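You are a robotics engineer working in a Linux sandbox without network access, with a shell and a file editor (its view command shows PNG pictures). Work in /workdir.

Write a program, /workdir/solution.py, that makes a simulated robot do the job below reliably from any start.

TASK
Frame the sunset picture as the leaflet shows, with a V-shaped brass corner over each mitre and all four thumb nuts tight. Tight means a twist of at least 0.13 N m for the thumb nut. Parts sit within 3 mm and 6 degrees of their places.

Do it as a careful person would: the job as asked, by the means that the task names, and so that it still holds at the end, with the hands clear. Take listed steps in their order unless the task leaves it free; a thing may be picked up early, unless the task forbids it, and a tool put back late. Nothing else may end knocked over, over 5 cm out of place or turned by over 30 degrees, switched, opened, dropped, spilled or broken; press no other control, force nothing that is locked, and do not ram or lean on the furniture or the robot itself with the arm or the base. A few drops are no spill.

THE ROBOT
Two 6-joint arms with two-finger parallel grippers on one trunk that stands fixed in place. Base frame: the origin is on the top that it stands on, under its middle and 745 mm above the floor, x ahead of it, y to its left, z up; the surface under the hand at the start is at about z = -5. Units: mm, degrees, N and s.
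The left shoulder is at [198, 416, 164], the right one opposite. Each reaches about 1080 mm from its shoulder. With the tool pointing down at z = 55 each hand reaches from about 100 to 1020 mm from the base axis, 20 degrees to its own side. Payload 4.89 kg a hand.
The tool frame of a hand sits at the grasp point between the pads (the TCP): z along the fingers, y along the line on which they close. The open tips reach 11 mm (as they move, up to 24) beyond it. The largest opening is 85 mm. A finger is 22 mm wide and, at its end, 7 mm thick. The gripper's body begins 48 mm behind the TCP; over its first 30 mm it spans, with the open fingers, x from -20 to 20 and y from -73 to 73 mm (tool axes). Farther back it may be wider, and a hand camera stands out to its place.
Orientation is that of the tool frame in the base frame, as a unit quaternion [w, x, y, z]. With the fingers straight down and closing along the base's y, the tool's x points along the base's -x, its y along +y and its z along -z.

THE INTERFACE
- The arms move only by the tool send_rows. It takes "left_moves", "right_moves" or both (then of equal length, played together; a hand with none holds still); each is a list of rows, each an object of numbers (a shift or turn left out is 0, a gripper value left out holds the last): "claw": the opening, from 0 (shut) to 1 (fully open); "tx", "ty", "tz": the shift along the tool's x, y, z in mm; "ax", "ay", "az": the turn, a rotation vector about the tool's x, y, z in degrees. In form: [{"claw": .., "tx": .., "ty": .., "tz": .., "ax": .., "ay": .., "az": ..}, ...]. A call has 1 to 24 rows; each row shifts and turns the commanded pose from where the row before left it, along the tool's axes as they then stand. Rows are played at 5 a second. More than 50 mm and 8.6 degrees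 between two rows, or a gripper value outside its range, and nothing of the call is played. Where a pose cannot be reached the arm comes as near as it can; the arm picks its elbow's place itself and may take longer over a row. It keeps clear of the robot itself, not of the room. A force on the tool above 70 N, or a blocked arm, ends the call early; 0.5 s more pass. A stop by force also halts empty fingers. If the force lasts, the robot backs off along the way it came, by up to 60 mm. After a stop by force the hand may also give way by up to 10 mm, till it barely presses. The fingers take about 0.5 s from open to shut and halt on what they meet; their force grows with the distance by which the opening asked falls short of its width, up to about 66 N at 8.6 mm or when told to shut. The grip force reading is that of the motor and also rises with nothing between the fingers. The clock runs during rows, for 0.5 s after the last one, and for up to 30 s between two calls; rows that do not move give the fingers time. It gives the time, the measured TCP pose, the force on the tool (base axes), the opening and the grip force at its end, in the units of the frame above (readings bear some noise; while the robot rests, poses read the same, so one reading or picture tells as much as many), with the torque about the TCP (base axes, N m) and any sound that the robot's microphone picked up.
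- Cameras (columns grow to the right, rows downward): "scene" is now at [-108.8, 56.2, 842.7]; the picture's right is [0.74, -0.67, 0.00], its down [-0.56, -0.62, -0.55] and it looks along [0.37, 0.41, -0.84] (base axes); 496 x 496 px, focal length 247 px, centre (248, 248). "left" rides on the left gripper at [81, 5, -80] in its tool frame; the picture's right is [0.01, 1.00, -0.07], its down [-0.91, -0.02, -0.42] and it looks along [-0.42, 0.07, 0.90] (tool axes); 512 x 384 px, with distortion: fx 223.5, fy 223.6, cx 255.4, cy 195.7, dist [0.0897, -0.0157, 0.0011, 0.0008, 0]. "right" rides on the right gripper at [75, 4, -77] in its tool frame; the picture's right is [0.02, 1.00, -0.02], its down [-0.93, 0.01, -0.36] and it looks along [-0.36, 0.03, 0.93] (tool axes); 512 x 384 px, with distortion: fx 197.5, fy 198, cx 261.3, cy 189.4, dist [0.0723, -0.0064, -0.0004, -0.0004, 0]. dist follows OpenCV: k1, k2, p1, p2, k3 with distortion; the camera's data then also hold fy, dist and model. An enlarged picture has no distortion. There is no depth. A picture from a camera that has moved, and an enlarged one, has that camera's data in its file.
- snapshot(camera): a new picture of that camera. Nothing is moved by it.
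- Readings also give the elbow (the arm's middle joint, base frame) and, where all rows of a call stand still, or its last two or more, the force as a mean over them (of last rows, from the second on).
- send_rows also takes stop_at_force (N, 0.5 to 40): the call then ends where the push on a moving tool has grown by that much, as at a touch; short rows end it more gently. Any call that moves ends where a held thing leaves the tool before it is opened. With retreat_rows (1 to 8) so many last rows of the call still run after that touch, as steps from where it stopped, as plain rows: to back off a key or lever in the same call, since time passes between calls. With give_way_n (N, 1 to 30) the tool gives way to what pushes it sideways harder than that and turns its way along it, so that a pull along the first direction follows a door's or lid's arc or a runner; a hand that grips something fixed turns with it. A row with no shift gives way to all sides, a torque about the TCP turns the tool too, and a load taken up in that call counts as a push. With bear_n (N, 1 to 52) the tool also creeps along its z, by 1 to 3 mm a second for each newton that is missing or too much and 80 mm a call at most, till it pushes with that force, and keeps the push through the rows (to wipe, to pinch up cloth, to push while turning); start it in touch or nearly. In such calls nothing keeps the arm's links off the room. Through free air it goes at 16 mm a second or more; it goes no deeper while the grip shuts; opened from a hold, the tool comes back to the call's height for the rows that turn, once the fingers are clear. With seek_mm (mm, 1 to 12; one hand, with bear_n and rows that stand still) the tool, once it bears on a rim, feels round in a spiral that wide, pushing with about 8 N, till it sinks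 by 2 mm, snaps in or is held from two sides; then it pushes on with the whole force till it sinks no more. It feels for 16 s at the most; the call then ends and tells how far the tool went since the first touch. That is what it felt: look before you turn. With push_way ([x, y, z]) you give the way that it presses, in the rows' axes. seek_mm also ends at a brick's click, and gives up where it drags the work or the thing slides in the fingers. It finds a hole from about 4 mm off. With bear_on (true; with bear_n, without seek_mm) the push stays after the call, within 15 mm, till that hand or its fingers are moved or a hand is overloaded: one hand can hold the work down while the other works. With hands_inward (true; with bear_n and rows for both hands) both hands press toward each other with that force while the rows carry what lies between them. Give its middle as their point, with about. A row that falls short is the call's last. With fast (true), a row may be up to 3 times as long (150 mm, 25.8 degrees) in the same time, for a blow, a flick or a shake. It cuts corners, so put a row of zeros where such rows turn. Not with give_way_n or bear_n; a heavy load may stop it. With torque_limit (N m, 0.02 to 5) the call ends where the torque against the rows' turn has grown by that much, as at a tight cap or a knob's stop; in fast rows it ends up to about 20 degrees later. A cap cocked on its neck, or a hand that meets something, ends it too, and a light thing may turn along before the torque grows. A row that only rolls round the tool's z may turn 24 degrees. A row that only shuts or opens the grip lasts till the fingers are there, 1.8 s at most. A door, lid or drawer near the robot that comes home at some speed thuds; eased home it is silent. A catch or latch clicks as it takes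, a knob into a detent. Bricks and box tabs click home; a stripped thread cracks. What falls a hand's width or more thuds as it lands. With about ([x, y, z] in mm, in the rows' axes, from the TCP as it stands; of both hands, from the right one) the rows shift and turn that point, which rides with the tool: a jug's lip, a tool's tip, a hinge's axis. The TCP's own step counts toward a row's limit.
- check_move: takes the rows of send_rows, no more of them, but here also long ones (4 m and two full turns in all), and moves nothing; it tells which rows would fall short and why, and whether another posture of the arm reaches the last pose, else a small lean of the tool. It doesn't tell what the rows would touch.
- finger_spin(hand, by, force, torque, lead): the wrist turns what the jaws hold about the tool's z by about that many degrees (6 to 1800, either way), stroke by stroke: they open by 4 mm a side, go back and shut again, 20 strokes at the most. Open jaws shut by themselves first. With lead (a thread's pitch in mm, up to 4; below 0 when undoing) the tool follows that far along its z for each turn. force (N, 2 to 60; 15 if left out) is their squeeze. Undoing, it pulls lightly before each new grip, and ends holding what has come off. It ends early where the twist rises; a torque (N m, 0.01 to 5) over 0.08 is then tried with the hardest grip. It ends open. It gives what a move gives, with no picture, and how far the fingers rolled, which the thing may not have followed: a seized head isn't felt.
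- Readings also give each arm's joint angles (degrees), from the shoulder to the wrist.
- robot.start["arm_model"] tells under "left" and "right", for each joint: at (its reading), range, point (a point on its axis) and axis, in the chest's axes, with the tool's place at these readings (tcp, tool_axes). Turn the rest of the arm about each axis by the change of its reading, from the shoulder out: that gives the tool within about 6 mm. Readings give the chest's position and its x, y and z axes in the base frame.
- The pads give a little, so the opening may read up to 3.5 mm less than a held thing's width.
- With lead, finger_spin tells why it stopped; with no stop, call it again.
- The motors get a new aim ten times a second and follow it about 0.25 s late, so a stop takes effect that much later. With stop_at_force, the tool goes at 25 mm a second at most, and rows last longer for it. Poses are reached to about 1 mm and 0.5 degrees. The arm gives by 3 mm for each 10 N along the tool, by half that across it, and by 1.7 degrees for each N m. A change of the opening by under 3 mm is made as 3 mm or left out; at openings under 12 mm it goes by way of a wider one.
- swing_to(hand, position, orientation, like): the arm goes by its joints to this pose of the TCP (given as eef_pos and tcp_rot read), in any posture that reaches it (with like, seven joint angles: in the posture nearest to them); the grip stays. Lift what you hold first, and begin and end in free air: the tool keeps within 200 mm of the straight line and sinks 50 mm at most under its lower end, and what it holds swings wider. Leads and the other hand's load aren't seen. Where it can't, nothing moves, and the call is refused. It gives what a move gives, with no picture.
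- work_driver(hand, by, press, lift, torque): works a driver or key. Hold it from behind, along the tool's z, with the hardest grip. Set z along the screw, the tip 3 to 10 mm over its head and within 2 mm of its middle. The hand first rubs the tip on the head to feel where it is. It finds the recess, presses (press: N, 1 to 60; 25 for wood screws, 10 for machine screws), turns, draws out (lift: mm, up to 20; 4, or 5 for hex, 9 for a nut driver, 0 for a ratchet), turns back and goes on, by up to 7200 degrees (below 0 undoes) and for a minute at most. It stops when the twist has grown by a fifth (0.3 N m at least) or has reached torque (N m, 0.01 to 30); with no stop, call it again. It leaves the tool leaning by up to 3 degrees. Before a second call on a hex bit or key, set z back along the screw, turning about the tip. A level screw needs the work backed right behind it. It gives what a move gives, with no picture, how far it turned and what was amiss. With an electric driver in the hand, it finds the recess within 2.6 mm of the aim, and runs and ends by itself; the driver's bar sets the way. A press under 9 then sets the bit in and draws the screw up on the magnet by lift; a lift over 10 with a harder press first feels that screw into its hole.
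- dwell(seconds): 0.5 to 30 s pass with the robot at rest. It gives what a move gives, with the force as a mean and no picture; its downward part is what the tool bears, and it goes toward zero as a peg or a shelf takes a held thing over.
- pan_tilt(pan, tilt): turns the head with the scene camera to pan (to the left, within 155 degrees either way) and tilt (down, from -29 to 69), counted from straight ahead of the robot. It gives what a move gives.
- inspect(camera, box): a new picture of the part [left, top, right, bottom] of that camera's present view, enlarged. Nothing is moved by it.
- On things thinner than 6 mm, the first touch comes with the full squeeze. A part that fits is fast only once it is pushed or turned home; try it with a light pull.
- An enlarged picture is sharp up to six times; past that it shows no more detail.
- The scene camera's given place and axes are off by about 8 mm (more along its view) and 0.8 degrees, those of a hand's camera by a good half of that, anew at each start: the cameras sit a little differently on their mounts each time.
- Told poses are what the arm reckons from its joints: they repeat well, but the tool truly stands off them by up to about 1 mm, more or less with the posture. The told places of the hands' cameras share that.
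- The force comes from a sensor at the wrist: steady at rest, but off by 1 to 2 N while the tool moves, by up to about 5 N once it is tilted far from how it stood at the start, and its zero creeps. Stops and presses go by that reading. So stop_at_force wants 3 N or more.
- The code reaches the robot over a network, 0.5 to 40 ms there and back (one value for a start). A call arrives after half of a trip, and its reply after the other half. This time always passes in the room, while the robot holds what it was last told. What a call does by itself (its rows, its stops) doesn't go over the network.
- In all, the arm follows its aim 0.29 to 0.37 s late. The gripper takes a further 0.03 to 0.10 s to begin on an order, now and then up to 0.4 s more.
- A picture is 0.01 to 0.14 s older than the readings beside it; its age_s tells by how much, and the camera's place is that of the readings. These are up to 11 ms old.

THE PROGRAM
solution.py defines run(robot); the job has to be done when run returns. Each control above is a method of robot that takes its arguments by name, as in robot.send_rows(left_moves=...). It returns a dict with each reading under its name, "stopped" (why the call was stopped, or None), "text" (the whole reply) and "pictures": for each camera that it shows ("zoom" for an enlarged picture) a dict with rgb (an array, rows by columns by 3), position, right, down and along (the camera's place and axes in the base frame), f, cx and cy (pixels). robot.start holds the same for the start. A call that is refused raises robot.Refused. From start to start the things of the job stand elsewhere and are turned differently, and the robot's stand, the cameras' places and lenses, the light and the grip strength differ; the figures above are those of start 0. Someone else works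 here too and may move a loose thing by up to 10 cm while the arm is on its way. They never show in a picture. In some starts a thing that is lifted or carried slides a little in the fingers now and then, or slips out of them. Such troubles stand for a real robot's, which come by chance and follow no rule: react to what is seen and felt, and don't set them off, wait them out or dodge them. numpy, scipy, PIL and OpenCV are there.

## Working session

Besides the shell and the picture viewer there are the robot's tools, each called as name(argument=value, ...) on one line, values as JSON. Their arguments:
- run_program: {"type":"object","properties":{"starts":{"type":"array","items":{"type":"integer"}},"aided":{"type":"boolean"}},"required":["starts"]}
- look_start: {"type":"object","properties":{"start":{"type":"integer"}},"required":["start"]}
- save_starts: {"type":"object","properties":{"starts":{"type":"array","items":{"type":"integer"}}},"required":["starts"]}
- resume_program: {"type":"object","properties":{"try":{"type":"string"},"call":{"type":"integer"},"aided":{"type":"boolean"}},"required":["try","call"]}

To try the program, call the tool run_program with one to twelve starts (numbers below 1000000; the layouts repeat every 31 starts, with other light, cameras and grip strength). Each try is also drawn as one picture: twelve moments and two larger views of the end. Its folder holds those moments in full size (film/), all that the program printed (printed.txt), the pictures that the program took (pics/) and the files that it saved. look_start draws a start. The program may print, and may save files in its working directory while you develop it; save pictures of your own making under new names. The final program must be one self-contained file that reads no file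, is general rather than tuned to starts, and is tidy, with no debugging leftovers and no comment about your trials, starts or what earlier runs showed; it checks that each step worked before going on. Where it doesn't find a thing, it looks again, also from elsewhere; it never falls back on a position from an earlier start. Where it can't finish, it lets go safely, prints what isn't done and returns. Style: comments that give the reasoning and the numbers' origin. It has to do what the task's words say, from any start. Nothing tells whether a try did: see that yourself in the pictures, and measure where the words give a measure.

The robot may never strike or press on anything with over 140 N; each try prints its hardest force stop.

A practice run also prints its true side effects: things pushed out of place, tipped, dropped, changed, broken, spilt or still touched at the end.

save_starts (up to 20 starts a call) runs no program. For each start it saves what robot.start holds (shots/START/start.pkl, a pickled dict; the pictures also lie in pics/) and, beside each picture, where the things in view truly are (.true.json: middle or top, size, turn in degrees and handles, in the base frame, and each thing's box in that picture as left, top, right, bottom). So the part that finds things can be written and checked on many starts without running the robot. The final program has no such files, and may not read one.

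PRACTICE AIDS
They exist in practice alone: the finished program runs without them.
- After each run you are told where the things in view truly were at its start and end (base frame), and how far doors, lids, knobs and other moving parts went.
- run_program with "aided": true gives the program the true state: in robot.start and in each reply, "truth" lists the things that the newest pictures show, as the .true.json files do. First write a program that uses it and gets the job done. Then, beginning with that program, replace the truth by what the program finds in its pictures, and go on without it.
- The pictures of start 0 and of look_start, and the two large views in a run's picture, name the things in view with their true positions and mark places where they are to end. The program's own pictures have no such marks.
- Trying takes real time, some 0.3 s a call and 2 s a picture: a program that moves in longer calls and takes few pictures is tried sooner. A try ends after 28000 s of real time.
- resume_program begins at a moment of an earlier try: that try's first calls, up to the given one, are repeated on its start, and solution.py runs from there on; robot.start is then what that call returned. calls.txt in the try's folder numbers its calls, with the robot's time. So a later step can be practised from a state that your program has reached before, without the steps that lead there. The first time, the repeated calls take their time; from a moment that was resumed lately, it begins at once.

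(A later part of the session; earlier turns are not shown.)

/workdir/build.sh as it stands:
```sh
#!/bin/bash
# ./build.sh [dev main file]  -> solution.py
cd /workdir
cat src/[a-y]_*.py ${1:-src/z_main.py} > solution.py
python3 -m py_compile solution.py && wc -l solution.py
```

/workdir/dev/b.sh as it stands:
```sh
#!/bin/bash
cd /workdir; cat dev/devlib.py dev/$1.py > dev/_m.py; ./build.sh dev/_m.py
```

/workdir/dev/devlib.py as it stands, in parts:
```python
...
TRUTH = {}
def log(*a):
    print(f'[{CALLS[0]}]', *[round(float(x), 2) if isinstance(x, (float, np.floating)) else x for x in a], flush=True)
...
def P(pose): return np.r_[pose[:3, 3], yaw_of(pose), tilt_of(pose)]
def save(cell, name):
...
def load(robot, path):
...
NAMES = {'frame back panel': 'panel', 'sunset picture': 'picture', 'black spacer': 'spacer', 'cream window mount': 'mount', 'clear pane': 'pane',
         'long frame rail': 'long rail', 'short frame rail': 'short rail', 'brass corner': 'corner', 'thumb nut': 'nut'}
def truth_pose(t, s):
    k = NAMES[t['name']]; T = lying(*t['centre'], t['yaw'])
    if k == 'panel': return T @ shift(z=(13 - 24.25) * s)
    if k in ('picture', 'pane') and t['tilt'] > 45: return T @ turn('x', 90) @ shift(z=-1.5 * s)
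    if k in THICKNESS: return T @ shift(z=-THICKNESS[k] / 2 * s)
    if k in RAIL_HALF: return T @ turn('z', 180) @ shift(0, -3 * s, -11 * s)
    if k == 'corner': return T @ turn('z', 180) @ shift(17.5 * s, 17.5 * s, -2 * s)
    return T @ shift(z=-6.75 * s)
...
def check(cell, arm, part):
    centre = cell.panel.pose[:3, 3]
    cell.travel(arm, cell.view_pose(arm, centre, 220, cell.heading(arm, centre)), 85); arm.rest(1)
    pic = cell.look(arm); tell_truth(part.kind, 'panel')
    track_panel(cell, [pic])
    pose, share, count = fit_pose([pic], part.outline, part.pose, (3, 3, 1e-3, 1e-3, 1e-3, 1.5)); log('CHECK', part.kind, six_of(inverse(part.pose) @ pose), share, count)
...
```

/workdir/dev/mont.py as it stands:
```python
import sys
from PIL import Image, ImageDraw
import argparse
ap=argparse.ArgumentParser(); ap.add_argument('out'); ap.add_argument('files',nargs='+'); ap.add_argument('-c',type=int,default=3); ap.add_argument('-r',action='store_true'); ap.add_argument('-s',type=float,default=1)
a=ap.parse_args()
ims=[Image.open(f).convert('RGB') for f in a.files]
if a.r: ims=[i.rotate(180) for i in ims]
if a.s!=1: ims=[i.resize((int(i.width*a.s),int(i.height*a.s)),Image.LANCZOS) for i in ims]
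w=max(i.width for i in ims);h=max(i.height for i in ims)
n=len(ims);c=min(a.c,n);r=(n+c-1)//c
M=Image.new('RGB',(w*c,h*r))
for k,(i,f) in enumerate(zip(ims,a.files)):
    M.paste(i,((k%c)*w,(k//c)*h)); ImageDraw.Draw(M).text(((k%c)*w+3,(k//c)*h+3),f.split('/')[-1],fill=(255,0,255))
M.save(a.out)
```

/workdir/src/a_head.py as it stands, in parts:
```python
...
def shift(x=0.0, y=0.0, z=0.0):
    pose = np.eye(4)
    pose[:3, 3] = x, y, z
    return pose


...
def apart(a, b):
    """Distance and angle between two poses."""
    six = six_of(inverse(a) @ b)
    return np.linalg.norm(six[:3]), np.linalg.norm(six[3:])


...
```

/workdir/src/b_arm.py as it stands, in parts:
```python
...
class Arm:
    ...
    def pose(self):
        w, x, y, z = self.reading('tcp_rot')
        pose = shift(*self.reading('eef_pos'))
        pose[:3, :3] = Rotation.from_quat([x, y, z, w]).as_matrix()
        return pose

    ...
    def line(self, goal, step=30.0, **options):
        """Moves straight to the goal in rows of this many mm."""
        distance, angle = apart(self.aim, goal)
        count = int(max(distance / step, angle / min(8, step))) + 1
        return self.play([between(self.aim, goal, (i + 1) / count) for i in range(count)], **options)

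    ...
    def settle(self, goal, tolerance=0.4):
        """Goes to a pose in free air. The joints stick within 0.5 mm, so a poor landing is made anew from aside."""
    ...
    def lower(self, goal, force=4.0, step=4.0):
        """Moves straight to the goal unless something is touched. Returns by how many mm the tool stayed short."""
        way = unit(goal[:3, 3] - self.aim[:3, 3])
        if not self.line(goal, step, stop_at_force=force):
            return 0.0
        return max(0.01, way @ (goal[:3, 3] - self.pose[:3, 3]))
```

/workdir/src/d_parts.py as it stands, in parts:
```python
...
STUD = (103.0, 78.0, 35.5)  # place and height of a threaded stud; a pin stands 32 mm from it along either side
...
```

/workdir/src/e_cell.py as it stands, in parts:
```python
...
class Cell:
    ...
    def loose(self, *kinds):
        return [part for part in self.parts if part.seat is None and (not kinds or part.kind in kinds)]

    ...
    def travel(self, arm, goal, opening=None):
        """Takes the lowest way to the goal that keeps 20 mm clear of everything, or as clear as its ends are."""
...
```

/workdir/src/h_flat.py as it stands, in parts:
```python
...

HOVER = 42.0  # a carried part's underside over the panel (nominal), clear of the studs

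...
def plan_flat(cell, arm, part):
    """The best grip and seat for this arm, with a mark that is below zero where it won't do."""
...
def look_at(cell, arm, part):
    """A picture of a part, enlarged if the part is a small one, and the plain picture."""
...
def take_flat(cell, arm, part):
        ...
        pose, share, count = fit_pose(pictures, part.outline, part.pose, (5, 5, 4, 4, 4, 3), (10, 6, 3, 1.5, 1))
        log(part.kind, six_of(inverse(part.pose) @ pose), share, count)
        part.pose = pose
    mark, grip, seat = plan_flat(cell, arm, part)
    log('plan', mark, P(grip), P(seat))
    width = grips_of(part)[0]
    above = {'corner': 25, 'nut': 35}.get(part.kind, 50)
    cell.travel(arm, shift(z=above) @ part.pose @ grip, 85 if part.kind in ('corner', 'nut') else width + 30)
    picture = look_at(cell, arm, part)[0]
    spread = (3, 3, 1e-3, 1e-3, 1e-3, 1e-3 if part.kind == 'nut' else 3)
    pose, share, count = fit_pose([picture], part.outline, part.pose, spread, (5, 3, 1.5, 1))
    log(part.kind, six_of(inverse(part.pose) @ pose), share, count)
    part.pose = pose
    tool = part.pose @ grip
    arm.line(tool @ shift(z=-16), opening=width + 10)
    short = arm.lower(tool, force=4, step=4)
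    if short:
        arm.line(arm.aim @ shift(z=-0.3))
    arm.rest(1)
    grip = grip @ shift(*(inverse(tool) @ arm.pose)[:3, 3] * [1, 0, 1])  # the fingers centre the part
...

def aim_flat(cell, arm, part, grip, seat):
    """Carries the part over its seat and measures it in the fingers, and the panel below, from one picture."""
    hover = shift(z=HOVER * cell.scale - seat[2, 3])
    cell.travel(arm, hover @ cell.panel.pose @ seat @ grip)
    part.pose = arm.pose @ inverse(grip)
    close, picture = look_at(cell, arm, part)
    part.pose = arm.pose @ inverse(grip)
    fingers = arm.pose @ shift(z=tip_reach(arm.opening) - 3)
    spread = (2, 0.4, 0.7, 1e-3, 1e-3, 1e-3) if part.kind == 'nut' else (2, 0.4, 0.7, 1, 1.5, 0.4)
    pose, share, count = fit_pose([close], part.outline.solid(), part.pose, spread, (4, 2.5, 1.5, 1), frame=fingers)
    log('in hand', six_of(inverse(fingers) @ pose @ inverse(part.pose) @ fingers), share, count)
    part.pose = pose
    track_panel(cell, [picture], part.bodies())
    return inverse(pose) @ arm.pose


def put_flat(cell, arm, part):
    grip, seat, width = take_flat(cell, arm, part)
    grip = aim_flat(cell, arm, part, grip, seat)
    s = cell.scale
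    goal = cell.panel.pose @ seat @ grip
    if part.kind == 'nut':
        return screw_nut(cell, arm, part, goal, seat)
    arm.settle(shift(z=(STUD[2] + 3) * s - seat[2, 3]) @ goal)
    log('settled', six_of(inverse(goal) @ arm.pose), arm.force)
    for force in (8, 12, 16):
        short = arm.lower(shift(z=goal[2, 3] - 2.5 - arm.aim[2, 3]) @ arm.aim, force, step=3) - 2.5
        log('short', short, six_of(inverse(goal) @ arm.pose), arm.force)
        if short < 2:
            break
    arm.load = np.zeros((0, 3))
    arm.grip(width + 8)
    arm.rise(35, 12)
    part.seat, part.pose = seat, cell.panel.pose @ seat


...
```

View /workdir/dev/m.png

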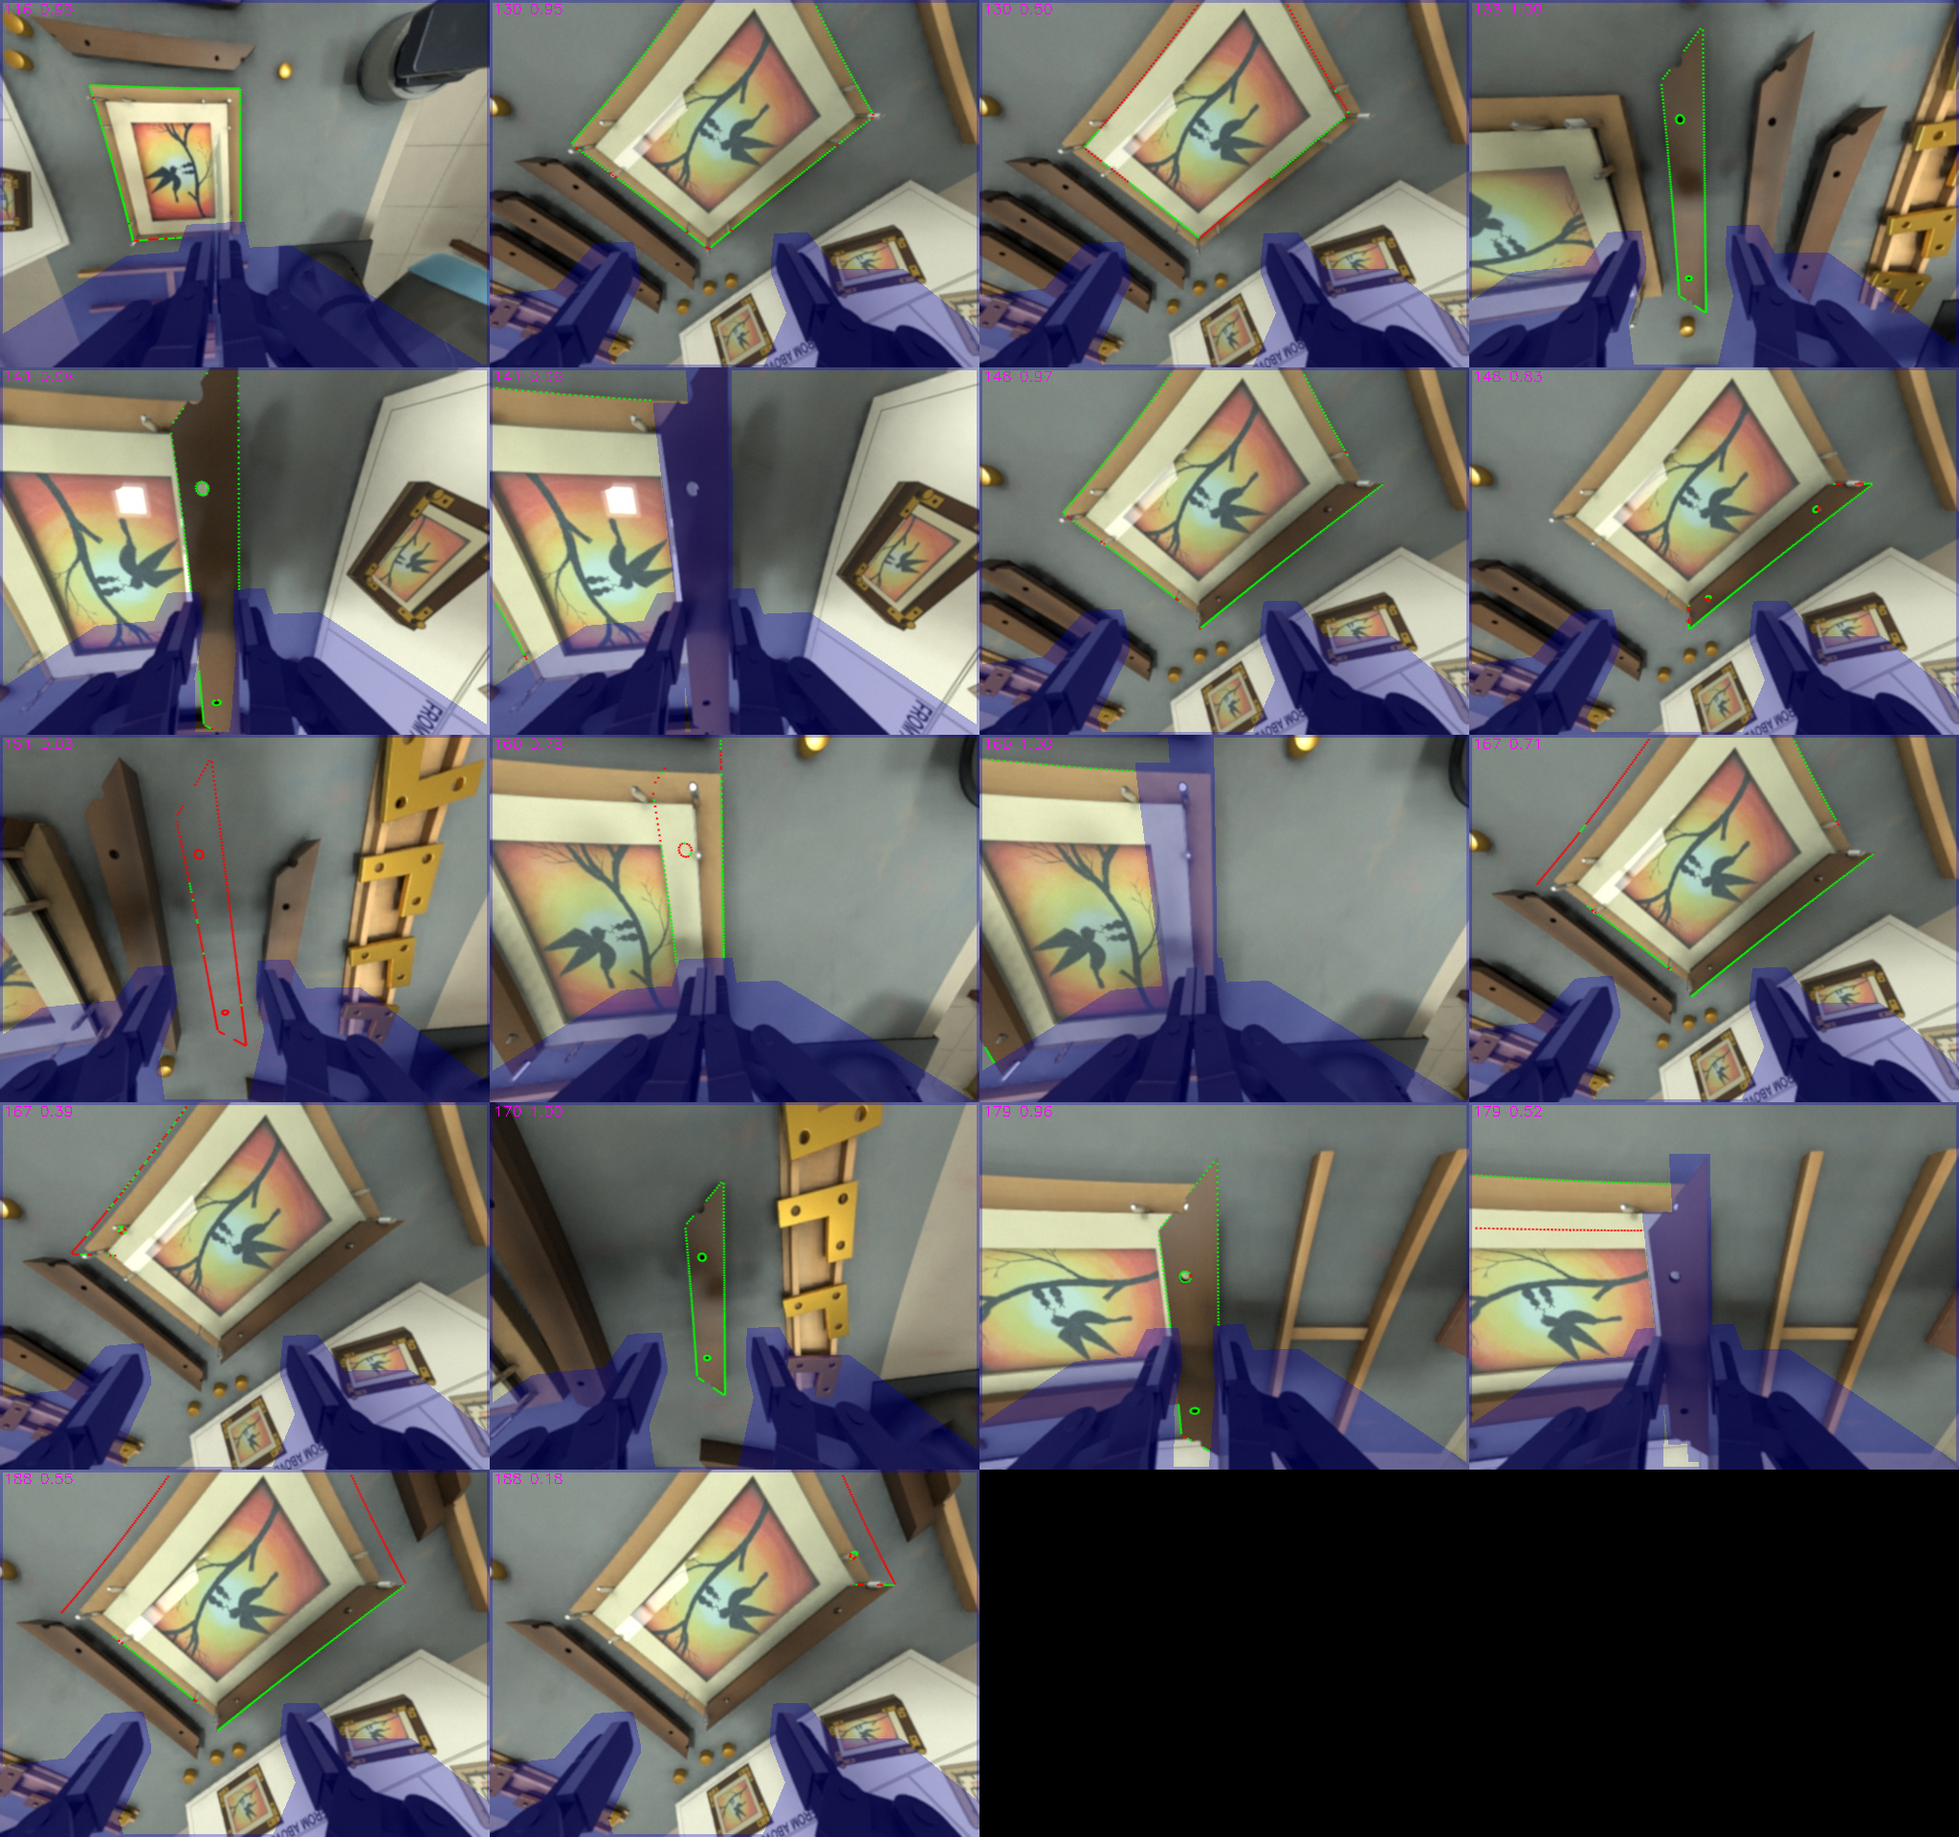

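```bash
cd /workdir && python3 dev/mont.py dev/m1.png runs/016_start27/pics/*zoom.png -s 1.5; python3 - <<'E'
p='/workdir/src/h_flat.py'; t=open(p).read()
t=t.replace('''    hover = shift(z=HOVER * cell.scale - seat[2, 3])
    cell.travel(arm, hover @ cell.panel.pose @ seat @ grip)
''','''    cell.travel(arm, overlook(cell, arm, shift(z=HOVER * cell.scale - seat[2, 3]) @ seat @ grip))
''').replace("HOVER = 42.0","HOVER = 55.0").replace('''def aim_flat(''','''def overlook(cell, arm, tool):
    """A tool pose (panel frame) drawn inward till the camera is well over the panel and sees its edges all round."""
    camera = (tool @ arm.mount)[:2, 3]
    return cell.panel.pose @ shift(*(np.clip(camera, (-65, -40), (65, 40)) - camera)) @ tool


def aim_flat(''').replace("""    arm.settle(shift(z=(STUD[2] + 3) * s - seat[2, 3]) @ goal)
""","""    arm.line(shift(z=(STUD[2] + 10) * s - seat[2, 3]) @ goal, 20)
    arm.settle(shift(z=(STUD[2] + 3) * s - seat[2, 3]) @ goal)
""").replace("short = arm.lower(shift(z=goal[2, 3] - 2.5 - arm.aim[2, 3]) @ arm.aim, force, step=3) - 2.5","arm.lower(shift(z=goal[2, 3] - 2 - arm.aim[2, 3]) @ arm.aim, force, step=3)\n        short = arm.pose[2, 3] - goal[2, 3]")
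t=t.replace("""    picture = look_at(cell, arm, part)[0]
    spread""","""    picture = look_at(cell, arm, part)[0]
    if refresh(cell, part):
        return take_flat(cell, arm, part)
    spread""")
open(p,'w').write(t)
E
cat >> dev/devlib.py <<'E'
def refresh(cell, part):
    c = [truth_pose(t, cell.scale) for t in TRUTH.get('now', []) if NAMES.get(t['name']) == part.kind]
    c = [p for p in c if all(np.linalg.norm(p[:3, 3] - o.pose[:3, 3]) > 8 for o in cell.parts if o is not part)]
    if not c: return False
    p = min(c, key=lambda p: np.linalg.norm(p[:3, 3] - part.pose[:3, 3]))
    if np.linalg.norm(p[:3, 3] - part.pose[:3, 3]) > 5 or (part.kind != 'nut' and apart(p, part.pose)[1] > 5):
        log('MOVED', part.kind, P(part.pose), P(p)); part.pose = p; return True
    return False
E
cat > dev/m2.py <<'E'
@guarded
def run(robot):
    cell=load(robot,'/workdir/runs/016_start27/state_1.pkl')
    arm=cell.left
    cell.loose('long rail')[0].pose=truth_pose(dict(name='long frame rail',centre=[336,-30,10],yaw=-7,tilt=0),cell.scale)
    for i,kind in enumerate(('long rail','short rail')):
        part=cell.loose(kind)[0]; cell.part=part
        put_flat(cell,arm,part)
        check(cell,arm,part)
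        cell.part=None
        save(cell,f'{i}')
    part=cell.loose('short rail')[0]
    log(plan_flat(cell,cell.left,part)[0],plan_flat(cell,cell.right,part)[0])
    for part in cell.loose('corner','nut'): log(part.kind,P(part.pose),plan_flat(cell,cell.left,part)[0],plan_flat(cell,cell.right,part)[0])
E
dev/b.sh m2
```

```text
1255 solution.py
```

View /workdir/dev/m1.png

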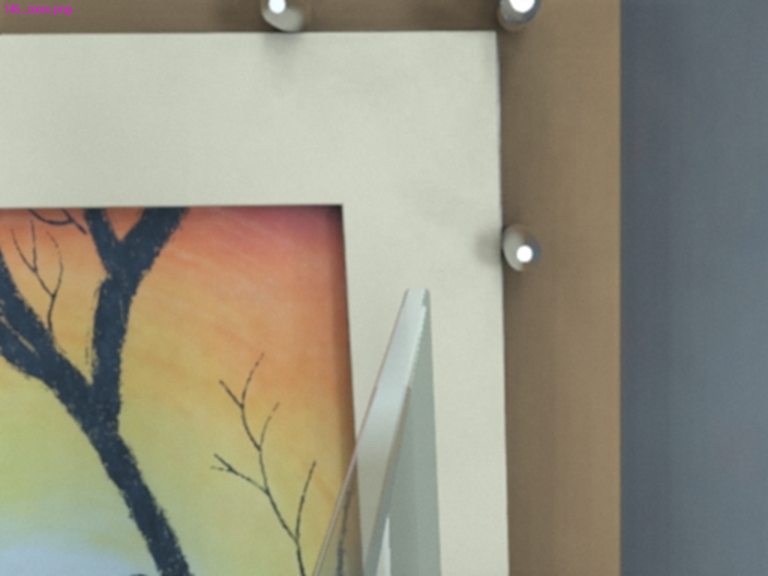

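resume_program(try="016_start27", call=148, aided=true)

```text
start 27: the program ran to its end; ended at 288 s after 47 calls; force stops 0; side effects: none; picture: runs/017_start27/film.png
truly, at the start (base frame, mm): frame back panel middle [340.0, 141.0, 24.0], turned -92.0 degrees; sunset picture middle [375.0, 596.0, 86.0], turned -5.0 degrees; black spacer middle [305.0, 403.0, 13.0], turned -93.0 degrees; cream window mount middle [495.0, 402.0, 12.0], turned -90.0 degrees; clear pane middle [371.0, 548.0, 86.0], turned -5.0 degrees; long frame rail middle [339.0, -29.0, 10.0], turned -6.0 degrees; short frame rail middle [307.0, -150.0, 10.0], turned -10.0 degrees; long frame rail middle [329.0, -95.0, 10.0], turned -7.0 degrees; short frame rail middle [47.0, -178.0, 10.0], turned 61.0 degrees; brass corner middle [198.0, -243.0, 12.0], turned 79.0 degrees; brass corner middle [275.0, -250.0, 12.0], turned 96.0 degrees; brass corner middle [357.0, -249.0, 12.0], turned 92.0 degrees; brass corner middle [439.0, -255.0, 12.0], turned -83.0 degrees; thumb nut middle [165.0, -2.0, 5.0], turned 77.0 degrees; thumb nut middle [509.0, -19.0, 5.0], turned -178.0 degrees; thumb nut middle [493.0, -53.0, 5.0], turned 61.0 degrees
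truly, at the end (base frame, mm): frame back panel middle [340.0, 140.0, 24.0], turned -93.0 degrees; sunset picture middle [340.0, 141.0, 14.0], turned -93.0 degrees; cream window mount middle [340.0, 140.0, 23.0], turned -93.0 degrees; clear pane middle [339.0, 141.0, 26.0], turned -93.0 degrees; long frame rail middle [428.0, 136.0, 24.0], turned 88.0 degrees; short frame rail middle [345.0, 255.0, 24.0], turned 178.0 degrees; long frame rail middle [252.0, 144.0, 24.0], turned -92.0 degrees; short frame rail middle [47.0, -178.0, 10.0], turned 61.0 degrees; brass corner middle [198.0, -243.0, 12.0], turned 79.0 degrees; brass corner middle [275.0, -250.0, 12.0], turned 96.0 degrees; brass corner middle [357.0, -249.0, 12.0], turned 92.0 degrees; brass corner middle [439.0, -255.0, 12.0], turned -83.0 degrees; thumb nut middle [165.0, -2.0, 5.0], turned 77.0 degrees; thumb nut middle [509.0, -19.0, 5.0], turned -178.0 degrees; thumb nut middle [493.0, -53.0, 5.0], turned 61.0 degrees; thumb nut middle [487.0, -109.0, 5.0], turned -21.0 degrees
] [ -0.   -84.47   0.   180.     0.  ]
[154] MOVED long rail [329.4  -91.78  -1.91 173.     0.  ] [336.4  -26.78  -1.91 173.     0.  ]
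[154] plan 30.6 [  0.     3.25  40.37 180.     0.  ] [ -0.   -84.47   0.   180.     0.  ]
[157] long rail [-0.64  0.84 -0.   -0.    0.    0.18] 1.0 266
[161] short 0.0 opening 28.1 28.16 76.7 [0.3 0.  0.2]
[162] opening 28.1 [ 0.8 -0.5 -0.2]
[166] in hand [-0.6   0.07 -0.68 -0.49  1.09  0.32] 0.71 147
[166] panel [-0.11  0.39 -0.03] 0.97 160
[168]    settle [-0.11  0.21 -0.39  0.05  0.19  0.02] [-0.03  0.02 -0.08]
[168] settled [ -0.9   -0.15 -42.07   0.05   0.19   0.02] [ 0.5 -0.7 -0.7]
[169] short 1.48 [-0.13  0.3  -1.48 -0.01  0.92  0.18] [-0.1  0.9  1.7]
[174]    truth frame back panel [340.0, 140.0, 24.0] -92.0 0 [-2.0, 50.0]
[174]    truth long frame rail [428.0, 136.0, 24.0] 88.0 0 [12.0, 36.0]
[174]    truth long frame rail [252.0, 144.0, 24.0] -92.0 0 [12.0, 36.0]
[174] panel [ 0.24 -0.34  0.18] 0.98 256
[174] CHECK long rail [-0.44  0.23  0.    0.    0.    0.06] 0.93 100
[174] SAVED 0
[174] plan 30.6 [  0.     3.25  40.37 180.     0.  ] [-111.55    0.      0.     90.      0.  ]
[177] short rail [-0.57  0.39 -0.    0.   -0.   -0.16] 0.99 216
[181] short 0.0 opening 28.1 28.16 76.6 [-0.4 -0.6  0.8]
[182] opening 28.1 [ 0.   0.1 -0.1]
[186] in hand [ 0.48 -0.18  0.09 -1.46 -0.08 -0.14] 0.95 126
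[186] panel [-0.13  0.52 -0.12] 0.99 76
[188]    settle [-0.22 -0.5  -1.    0.03  0.   -0.08] [-0.03 -0.1  -0.32]
[189]    settle [-0.09  0.22 -0.11  0.03  0.   -0.08] [-0.03  0.05 -0.04]
[189] settled [ -0.03  -0.84 -41.8    0.03   0.    -0.08] [ 0.5 -0.5  0. ]
[190] short 0.5 [-0.17  0.51 -0.52 -0.2  -0.34 -0.08] [-0.4 -0.1  4.1]
[195]    truth frame back panel [340.0, 140.0, 24.0] -93.0 0 [-2.0, 50.0]
[195]    truth short frame rail [345.0, 255.0, 24.0] 178.0 0 [12.0, 36.0]
[195]    truth short frame rail [47.0, -178.0, 10.0] 61.0 0 [-2.0, 21.0]
[195] panel [ 0.22 -0.3   0.  ] 0.99 281
[195] CHECK short rail [-0.1   0.06  0.    0.    0.   -0.04] 0.82 79
[195] SAVED 1
[195] -19.24 -52.02
[195] corner [ 213.   -265.24    9.83 -101.      0.  ] 23.69 -19.06
[195] corner [ 295.85 -266.88    9.83  -84.      0.  ] 30.6 -18.85
[195] corner [ 376.62 -267.3     9.83  -88.      0.  ] 30.6 -18.78
[195] corner [ 417.86 -238.48    9.83   97.      0.  ] 30.6 2.17
[195] nut [165.    -2.    -2.32  77.     0.  ] 30.6 6.43
[195] nut [ 509.    -19.     -2.32 -178.      0.  ] 21.33 6.33
[195] nut [493.   -53.    -2.32  61.     0.  ] 27.61 6.31
```

```bash
cd /workdir && python3 dev/mont.py dev/m.png shots/{0,11,12,6,13,22}/pics/000_scene.png -c 3 -s 1.2; grep -A11 -E "^== (11|12) " dev/tab.txt | cut -c1-170; grep "^==" dev/tab.txt; python3 dev/fits.py 017 166,186 4 && cp dev/m.png dev/m2.png;  python3 dev/mont.py dev/m.png shots/{0,11,12,6,13,22}/pics/000_scene.png -c 3 -s 1.2
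```

```text
== 11 [160.2, 801.0, 294.9] [474.4, 17.8, 298.2] [42.7, 64.1]
    frame back panel (319,588,17 y-14 t0)[238, 188, 48]
    sunset picture (410,991,73 y-6 t90)[200, 150, 3]
    black spacer (389,831,1 y-99 t5)[200, 150, 5]
    cream window mount (551,841,5 y-96 t0)[200, 150, 3]
    clear pane (415,1035,73 y-6 t90)[200, 150, 3]
    long frame rail (293,426,4 y8 t0)[237, 26, 22] (369,347,4 y-16 t0)
    short frame rail (309,300,4 y-23 t0)[187, 26, 22] (69,215,4 y100 t0)
    brass corner (285,204,7 y80 t0)[53, 53, 4] (365,178,7 y-122 t0) (449,158,7 y-82 t0) (535,135,7 y-113 t0)
    thumb nut (508,598,-1 y131 t0)[19, 19, 13] (435,235,-1 y-160 t0)
    folded orange t-shirt (320,-99,22 y999 t999)[]
== 12 [463.4, 540.5, 329.5] [386.3, 41.5, 336.7] [29.2, 47.4]
    frame back panel (546,645,18 y-48 t0)[246, 195, 50]
    sunset picture (877,918,77 y-38 t90)[207, 155, 3]
    black spacer (630,898,7 y-121 t0)[207, 155, 5]
    cream window mount (772,769,5 y-130 t5)[207, 155, 3]
    clear pane (893,965,77 y-38 t90)[207, 155, 3]
    long frame rail (510,469,5 y-48 t0)[246, 27, 23] (428,389,5 y-39 t0)
    short frame rail (475,426,5 y-43 t0)[194, 27, 23] (408,339,5 y-38 t0)
    brass corner (368,289,7 y-127 t0)[55, 55, 4] (422,246,7 y60 t0) (474,194,7 y-132 t0) (529,136,7 y-140 t0)
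    thumb nut (605,450,0 y9 t0)[20, 20, 14] (609,322,0 y-27 t0) (745,518,0 y60 t0)
== 13 [434.2, 480.0, 285.3] [466.6, 89.3, 247.5] [37.0, 60.7]
    frame back panel (292,380,16 y-93 t0)[236, 186, 48]
== 0 [207.1, 919.4, 331.1] [382.6, 67.9, 300.7] [47.7, 56.7]
== 1 [558.6, 52.1, 315.0] [503.8, -359.0, 239.6] [8.5, 64.2]
== 2 [551.5, 286.8, 270.4] [537.2, -161.5, 275.7] [18.1, 63.3]
== 3 [573.8, 226.6, 294.1] [523.0, -202.6, 240.9] [17.4, 65.4]
== 4 [632.2, 194.4, 298.4] [491.8, -269.8, 281.3] [8.3, 67.1]
== 5 [510.9, 231.9, 242.8] [519.3, -213.2, 240.5] [14.7, 60.1]
== 6 [515.6, 399.5, 237.1] [474.6, 18.4, 271.5] [29.8, 57.7]
== 7 [549.7, 112.8, 309.1] [562.1, -419.6, 250.7] [8.0, 56.0]
== 8 [634.2, 471.3, 307.1] [558.6, -54.6, 283.3] [24.9, 68.8]
== 9 [500.0, 254.4, 271.3] [647.9, -275.3, 274.4] [13.3, 67.4]
== 10 [560.2, -34.7, 306.4] [430.8, -453.5, 335.4] [4.1, 68.7]
== 11 [160.2, 801.0, 294.9] [474.4, 17.8, 298.2] [42.7, 64.1]
== 12 [463.4, 540.5, 329.5] [386.3, 41.5, 336.7] [29.2, 47.4]
== 13 [434.2, 480.0, 285.3] [466.6, 89.3, 247.5] [37.0, 60.7]
== 14 [540.2, 149.5, 285.1] [526.2, -381.1, 301.8] [8.0, 65.8]
== 15 [594.1, 217.2, 301.7] [531.2, -353.3, 313.4] [9.3, 67.8]
== 16 [548.4, 119.4, 256.7] [566.0, -446.2, 302.7] [1.9, 64.3]
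== 17 [657.7, 284.7, 287.0] [650.7, -253.3, 301.1] [19.4, 68.8]
== 18 [552.2, 98.6, 328.0] [637.5, -394.3, 247.6] [7.3, 57.0]
== 19 [575.7, 659.2, 339.6] [611.4, -273.7, 305.9] [17.4, 61.7]
== 20 [634.3, 319.3, 323.7] [541.2, -148.6, 338.9] [16.3, 61.3]
== 21 [401.8, 543.3, 277.7] [387.7, 24.6, 323.8] [23.6, 57.7]
== 22 [474.0, 21.1, 278.4] [653.5, -282.2, 272.2] [9.7, 66.5]
== 23 [612.2, 73.2, 270.1] [463.1, -317.2, 270.2] [9.4, 66.8]
== 24 [553.8, 221.9, 348.0] [602.9, -161.3, 322.4] [21.9, 60.8]
== 25 [561.0, -2.4, 324.2] [582.0, -556.3, 258.0] [5.6, 68.0]
== 26 [504.1, 245.9, 331.5] [522.2, -205.3, 242.8] [13.1, 65.5]
== 27 [552.5, 228.8, 273.3] [591.2, -256.2, 330.7] [17.2, 66.3]
== 28 [475.4, 500.1, 311.3] [474.3, -16.7, 340.6] [22.7, 63.2]
== 29 [474.2, 31.5, 298.8] [615.1, -398.3, 266.2] [2.2, 56.3]
== 30 [551.3, 105.0, 260.6] [559.7, -483.4, 296.1] [6.0, 60.4]
== 31 [207.0, 920.8, 264.2] [465.5, 90.9, 246.3] [37.6, 52.9]
== 32 [546.8, 126.1, 342.0] [483.3, -413.1, 285.4] [6.8, 65.9]
== 33 [679.8, 340.8, 253.3] [536.8, -163.3, 242.7] [16.8, 64.4]
```

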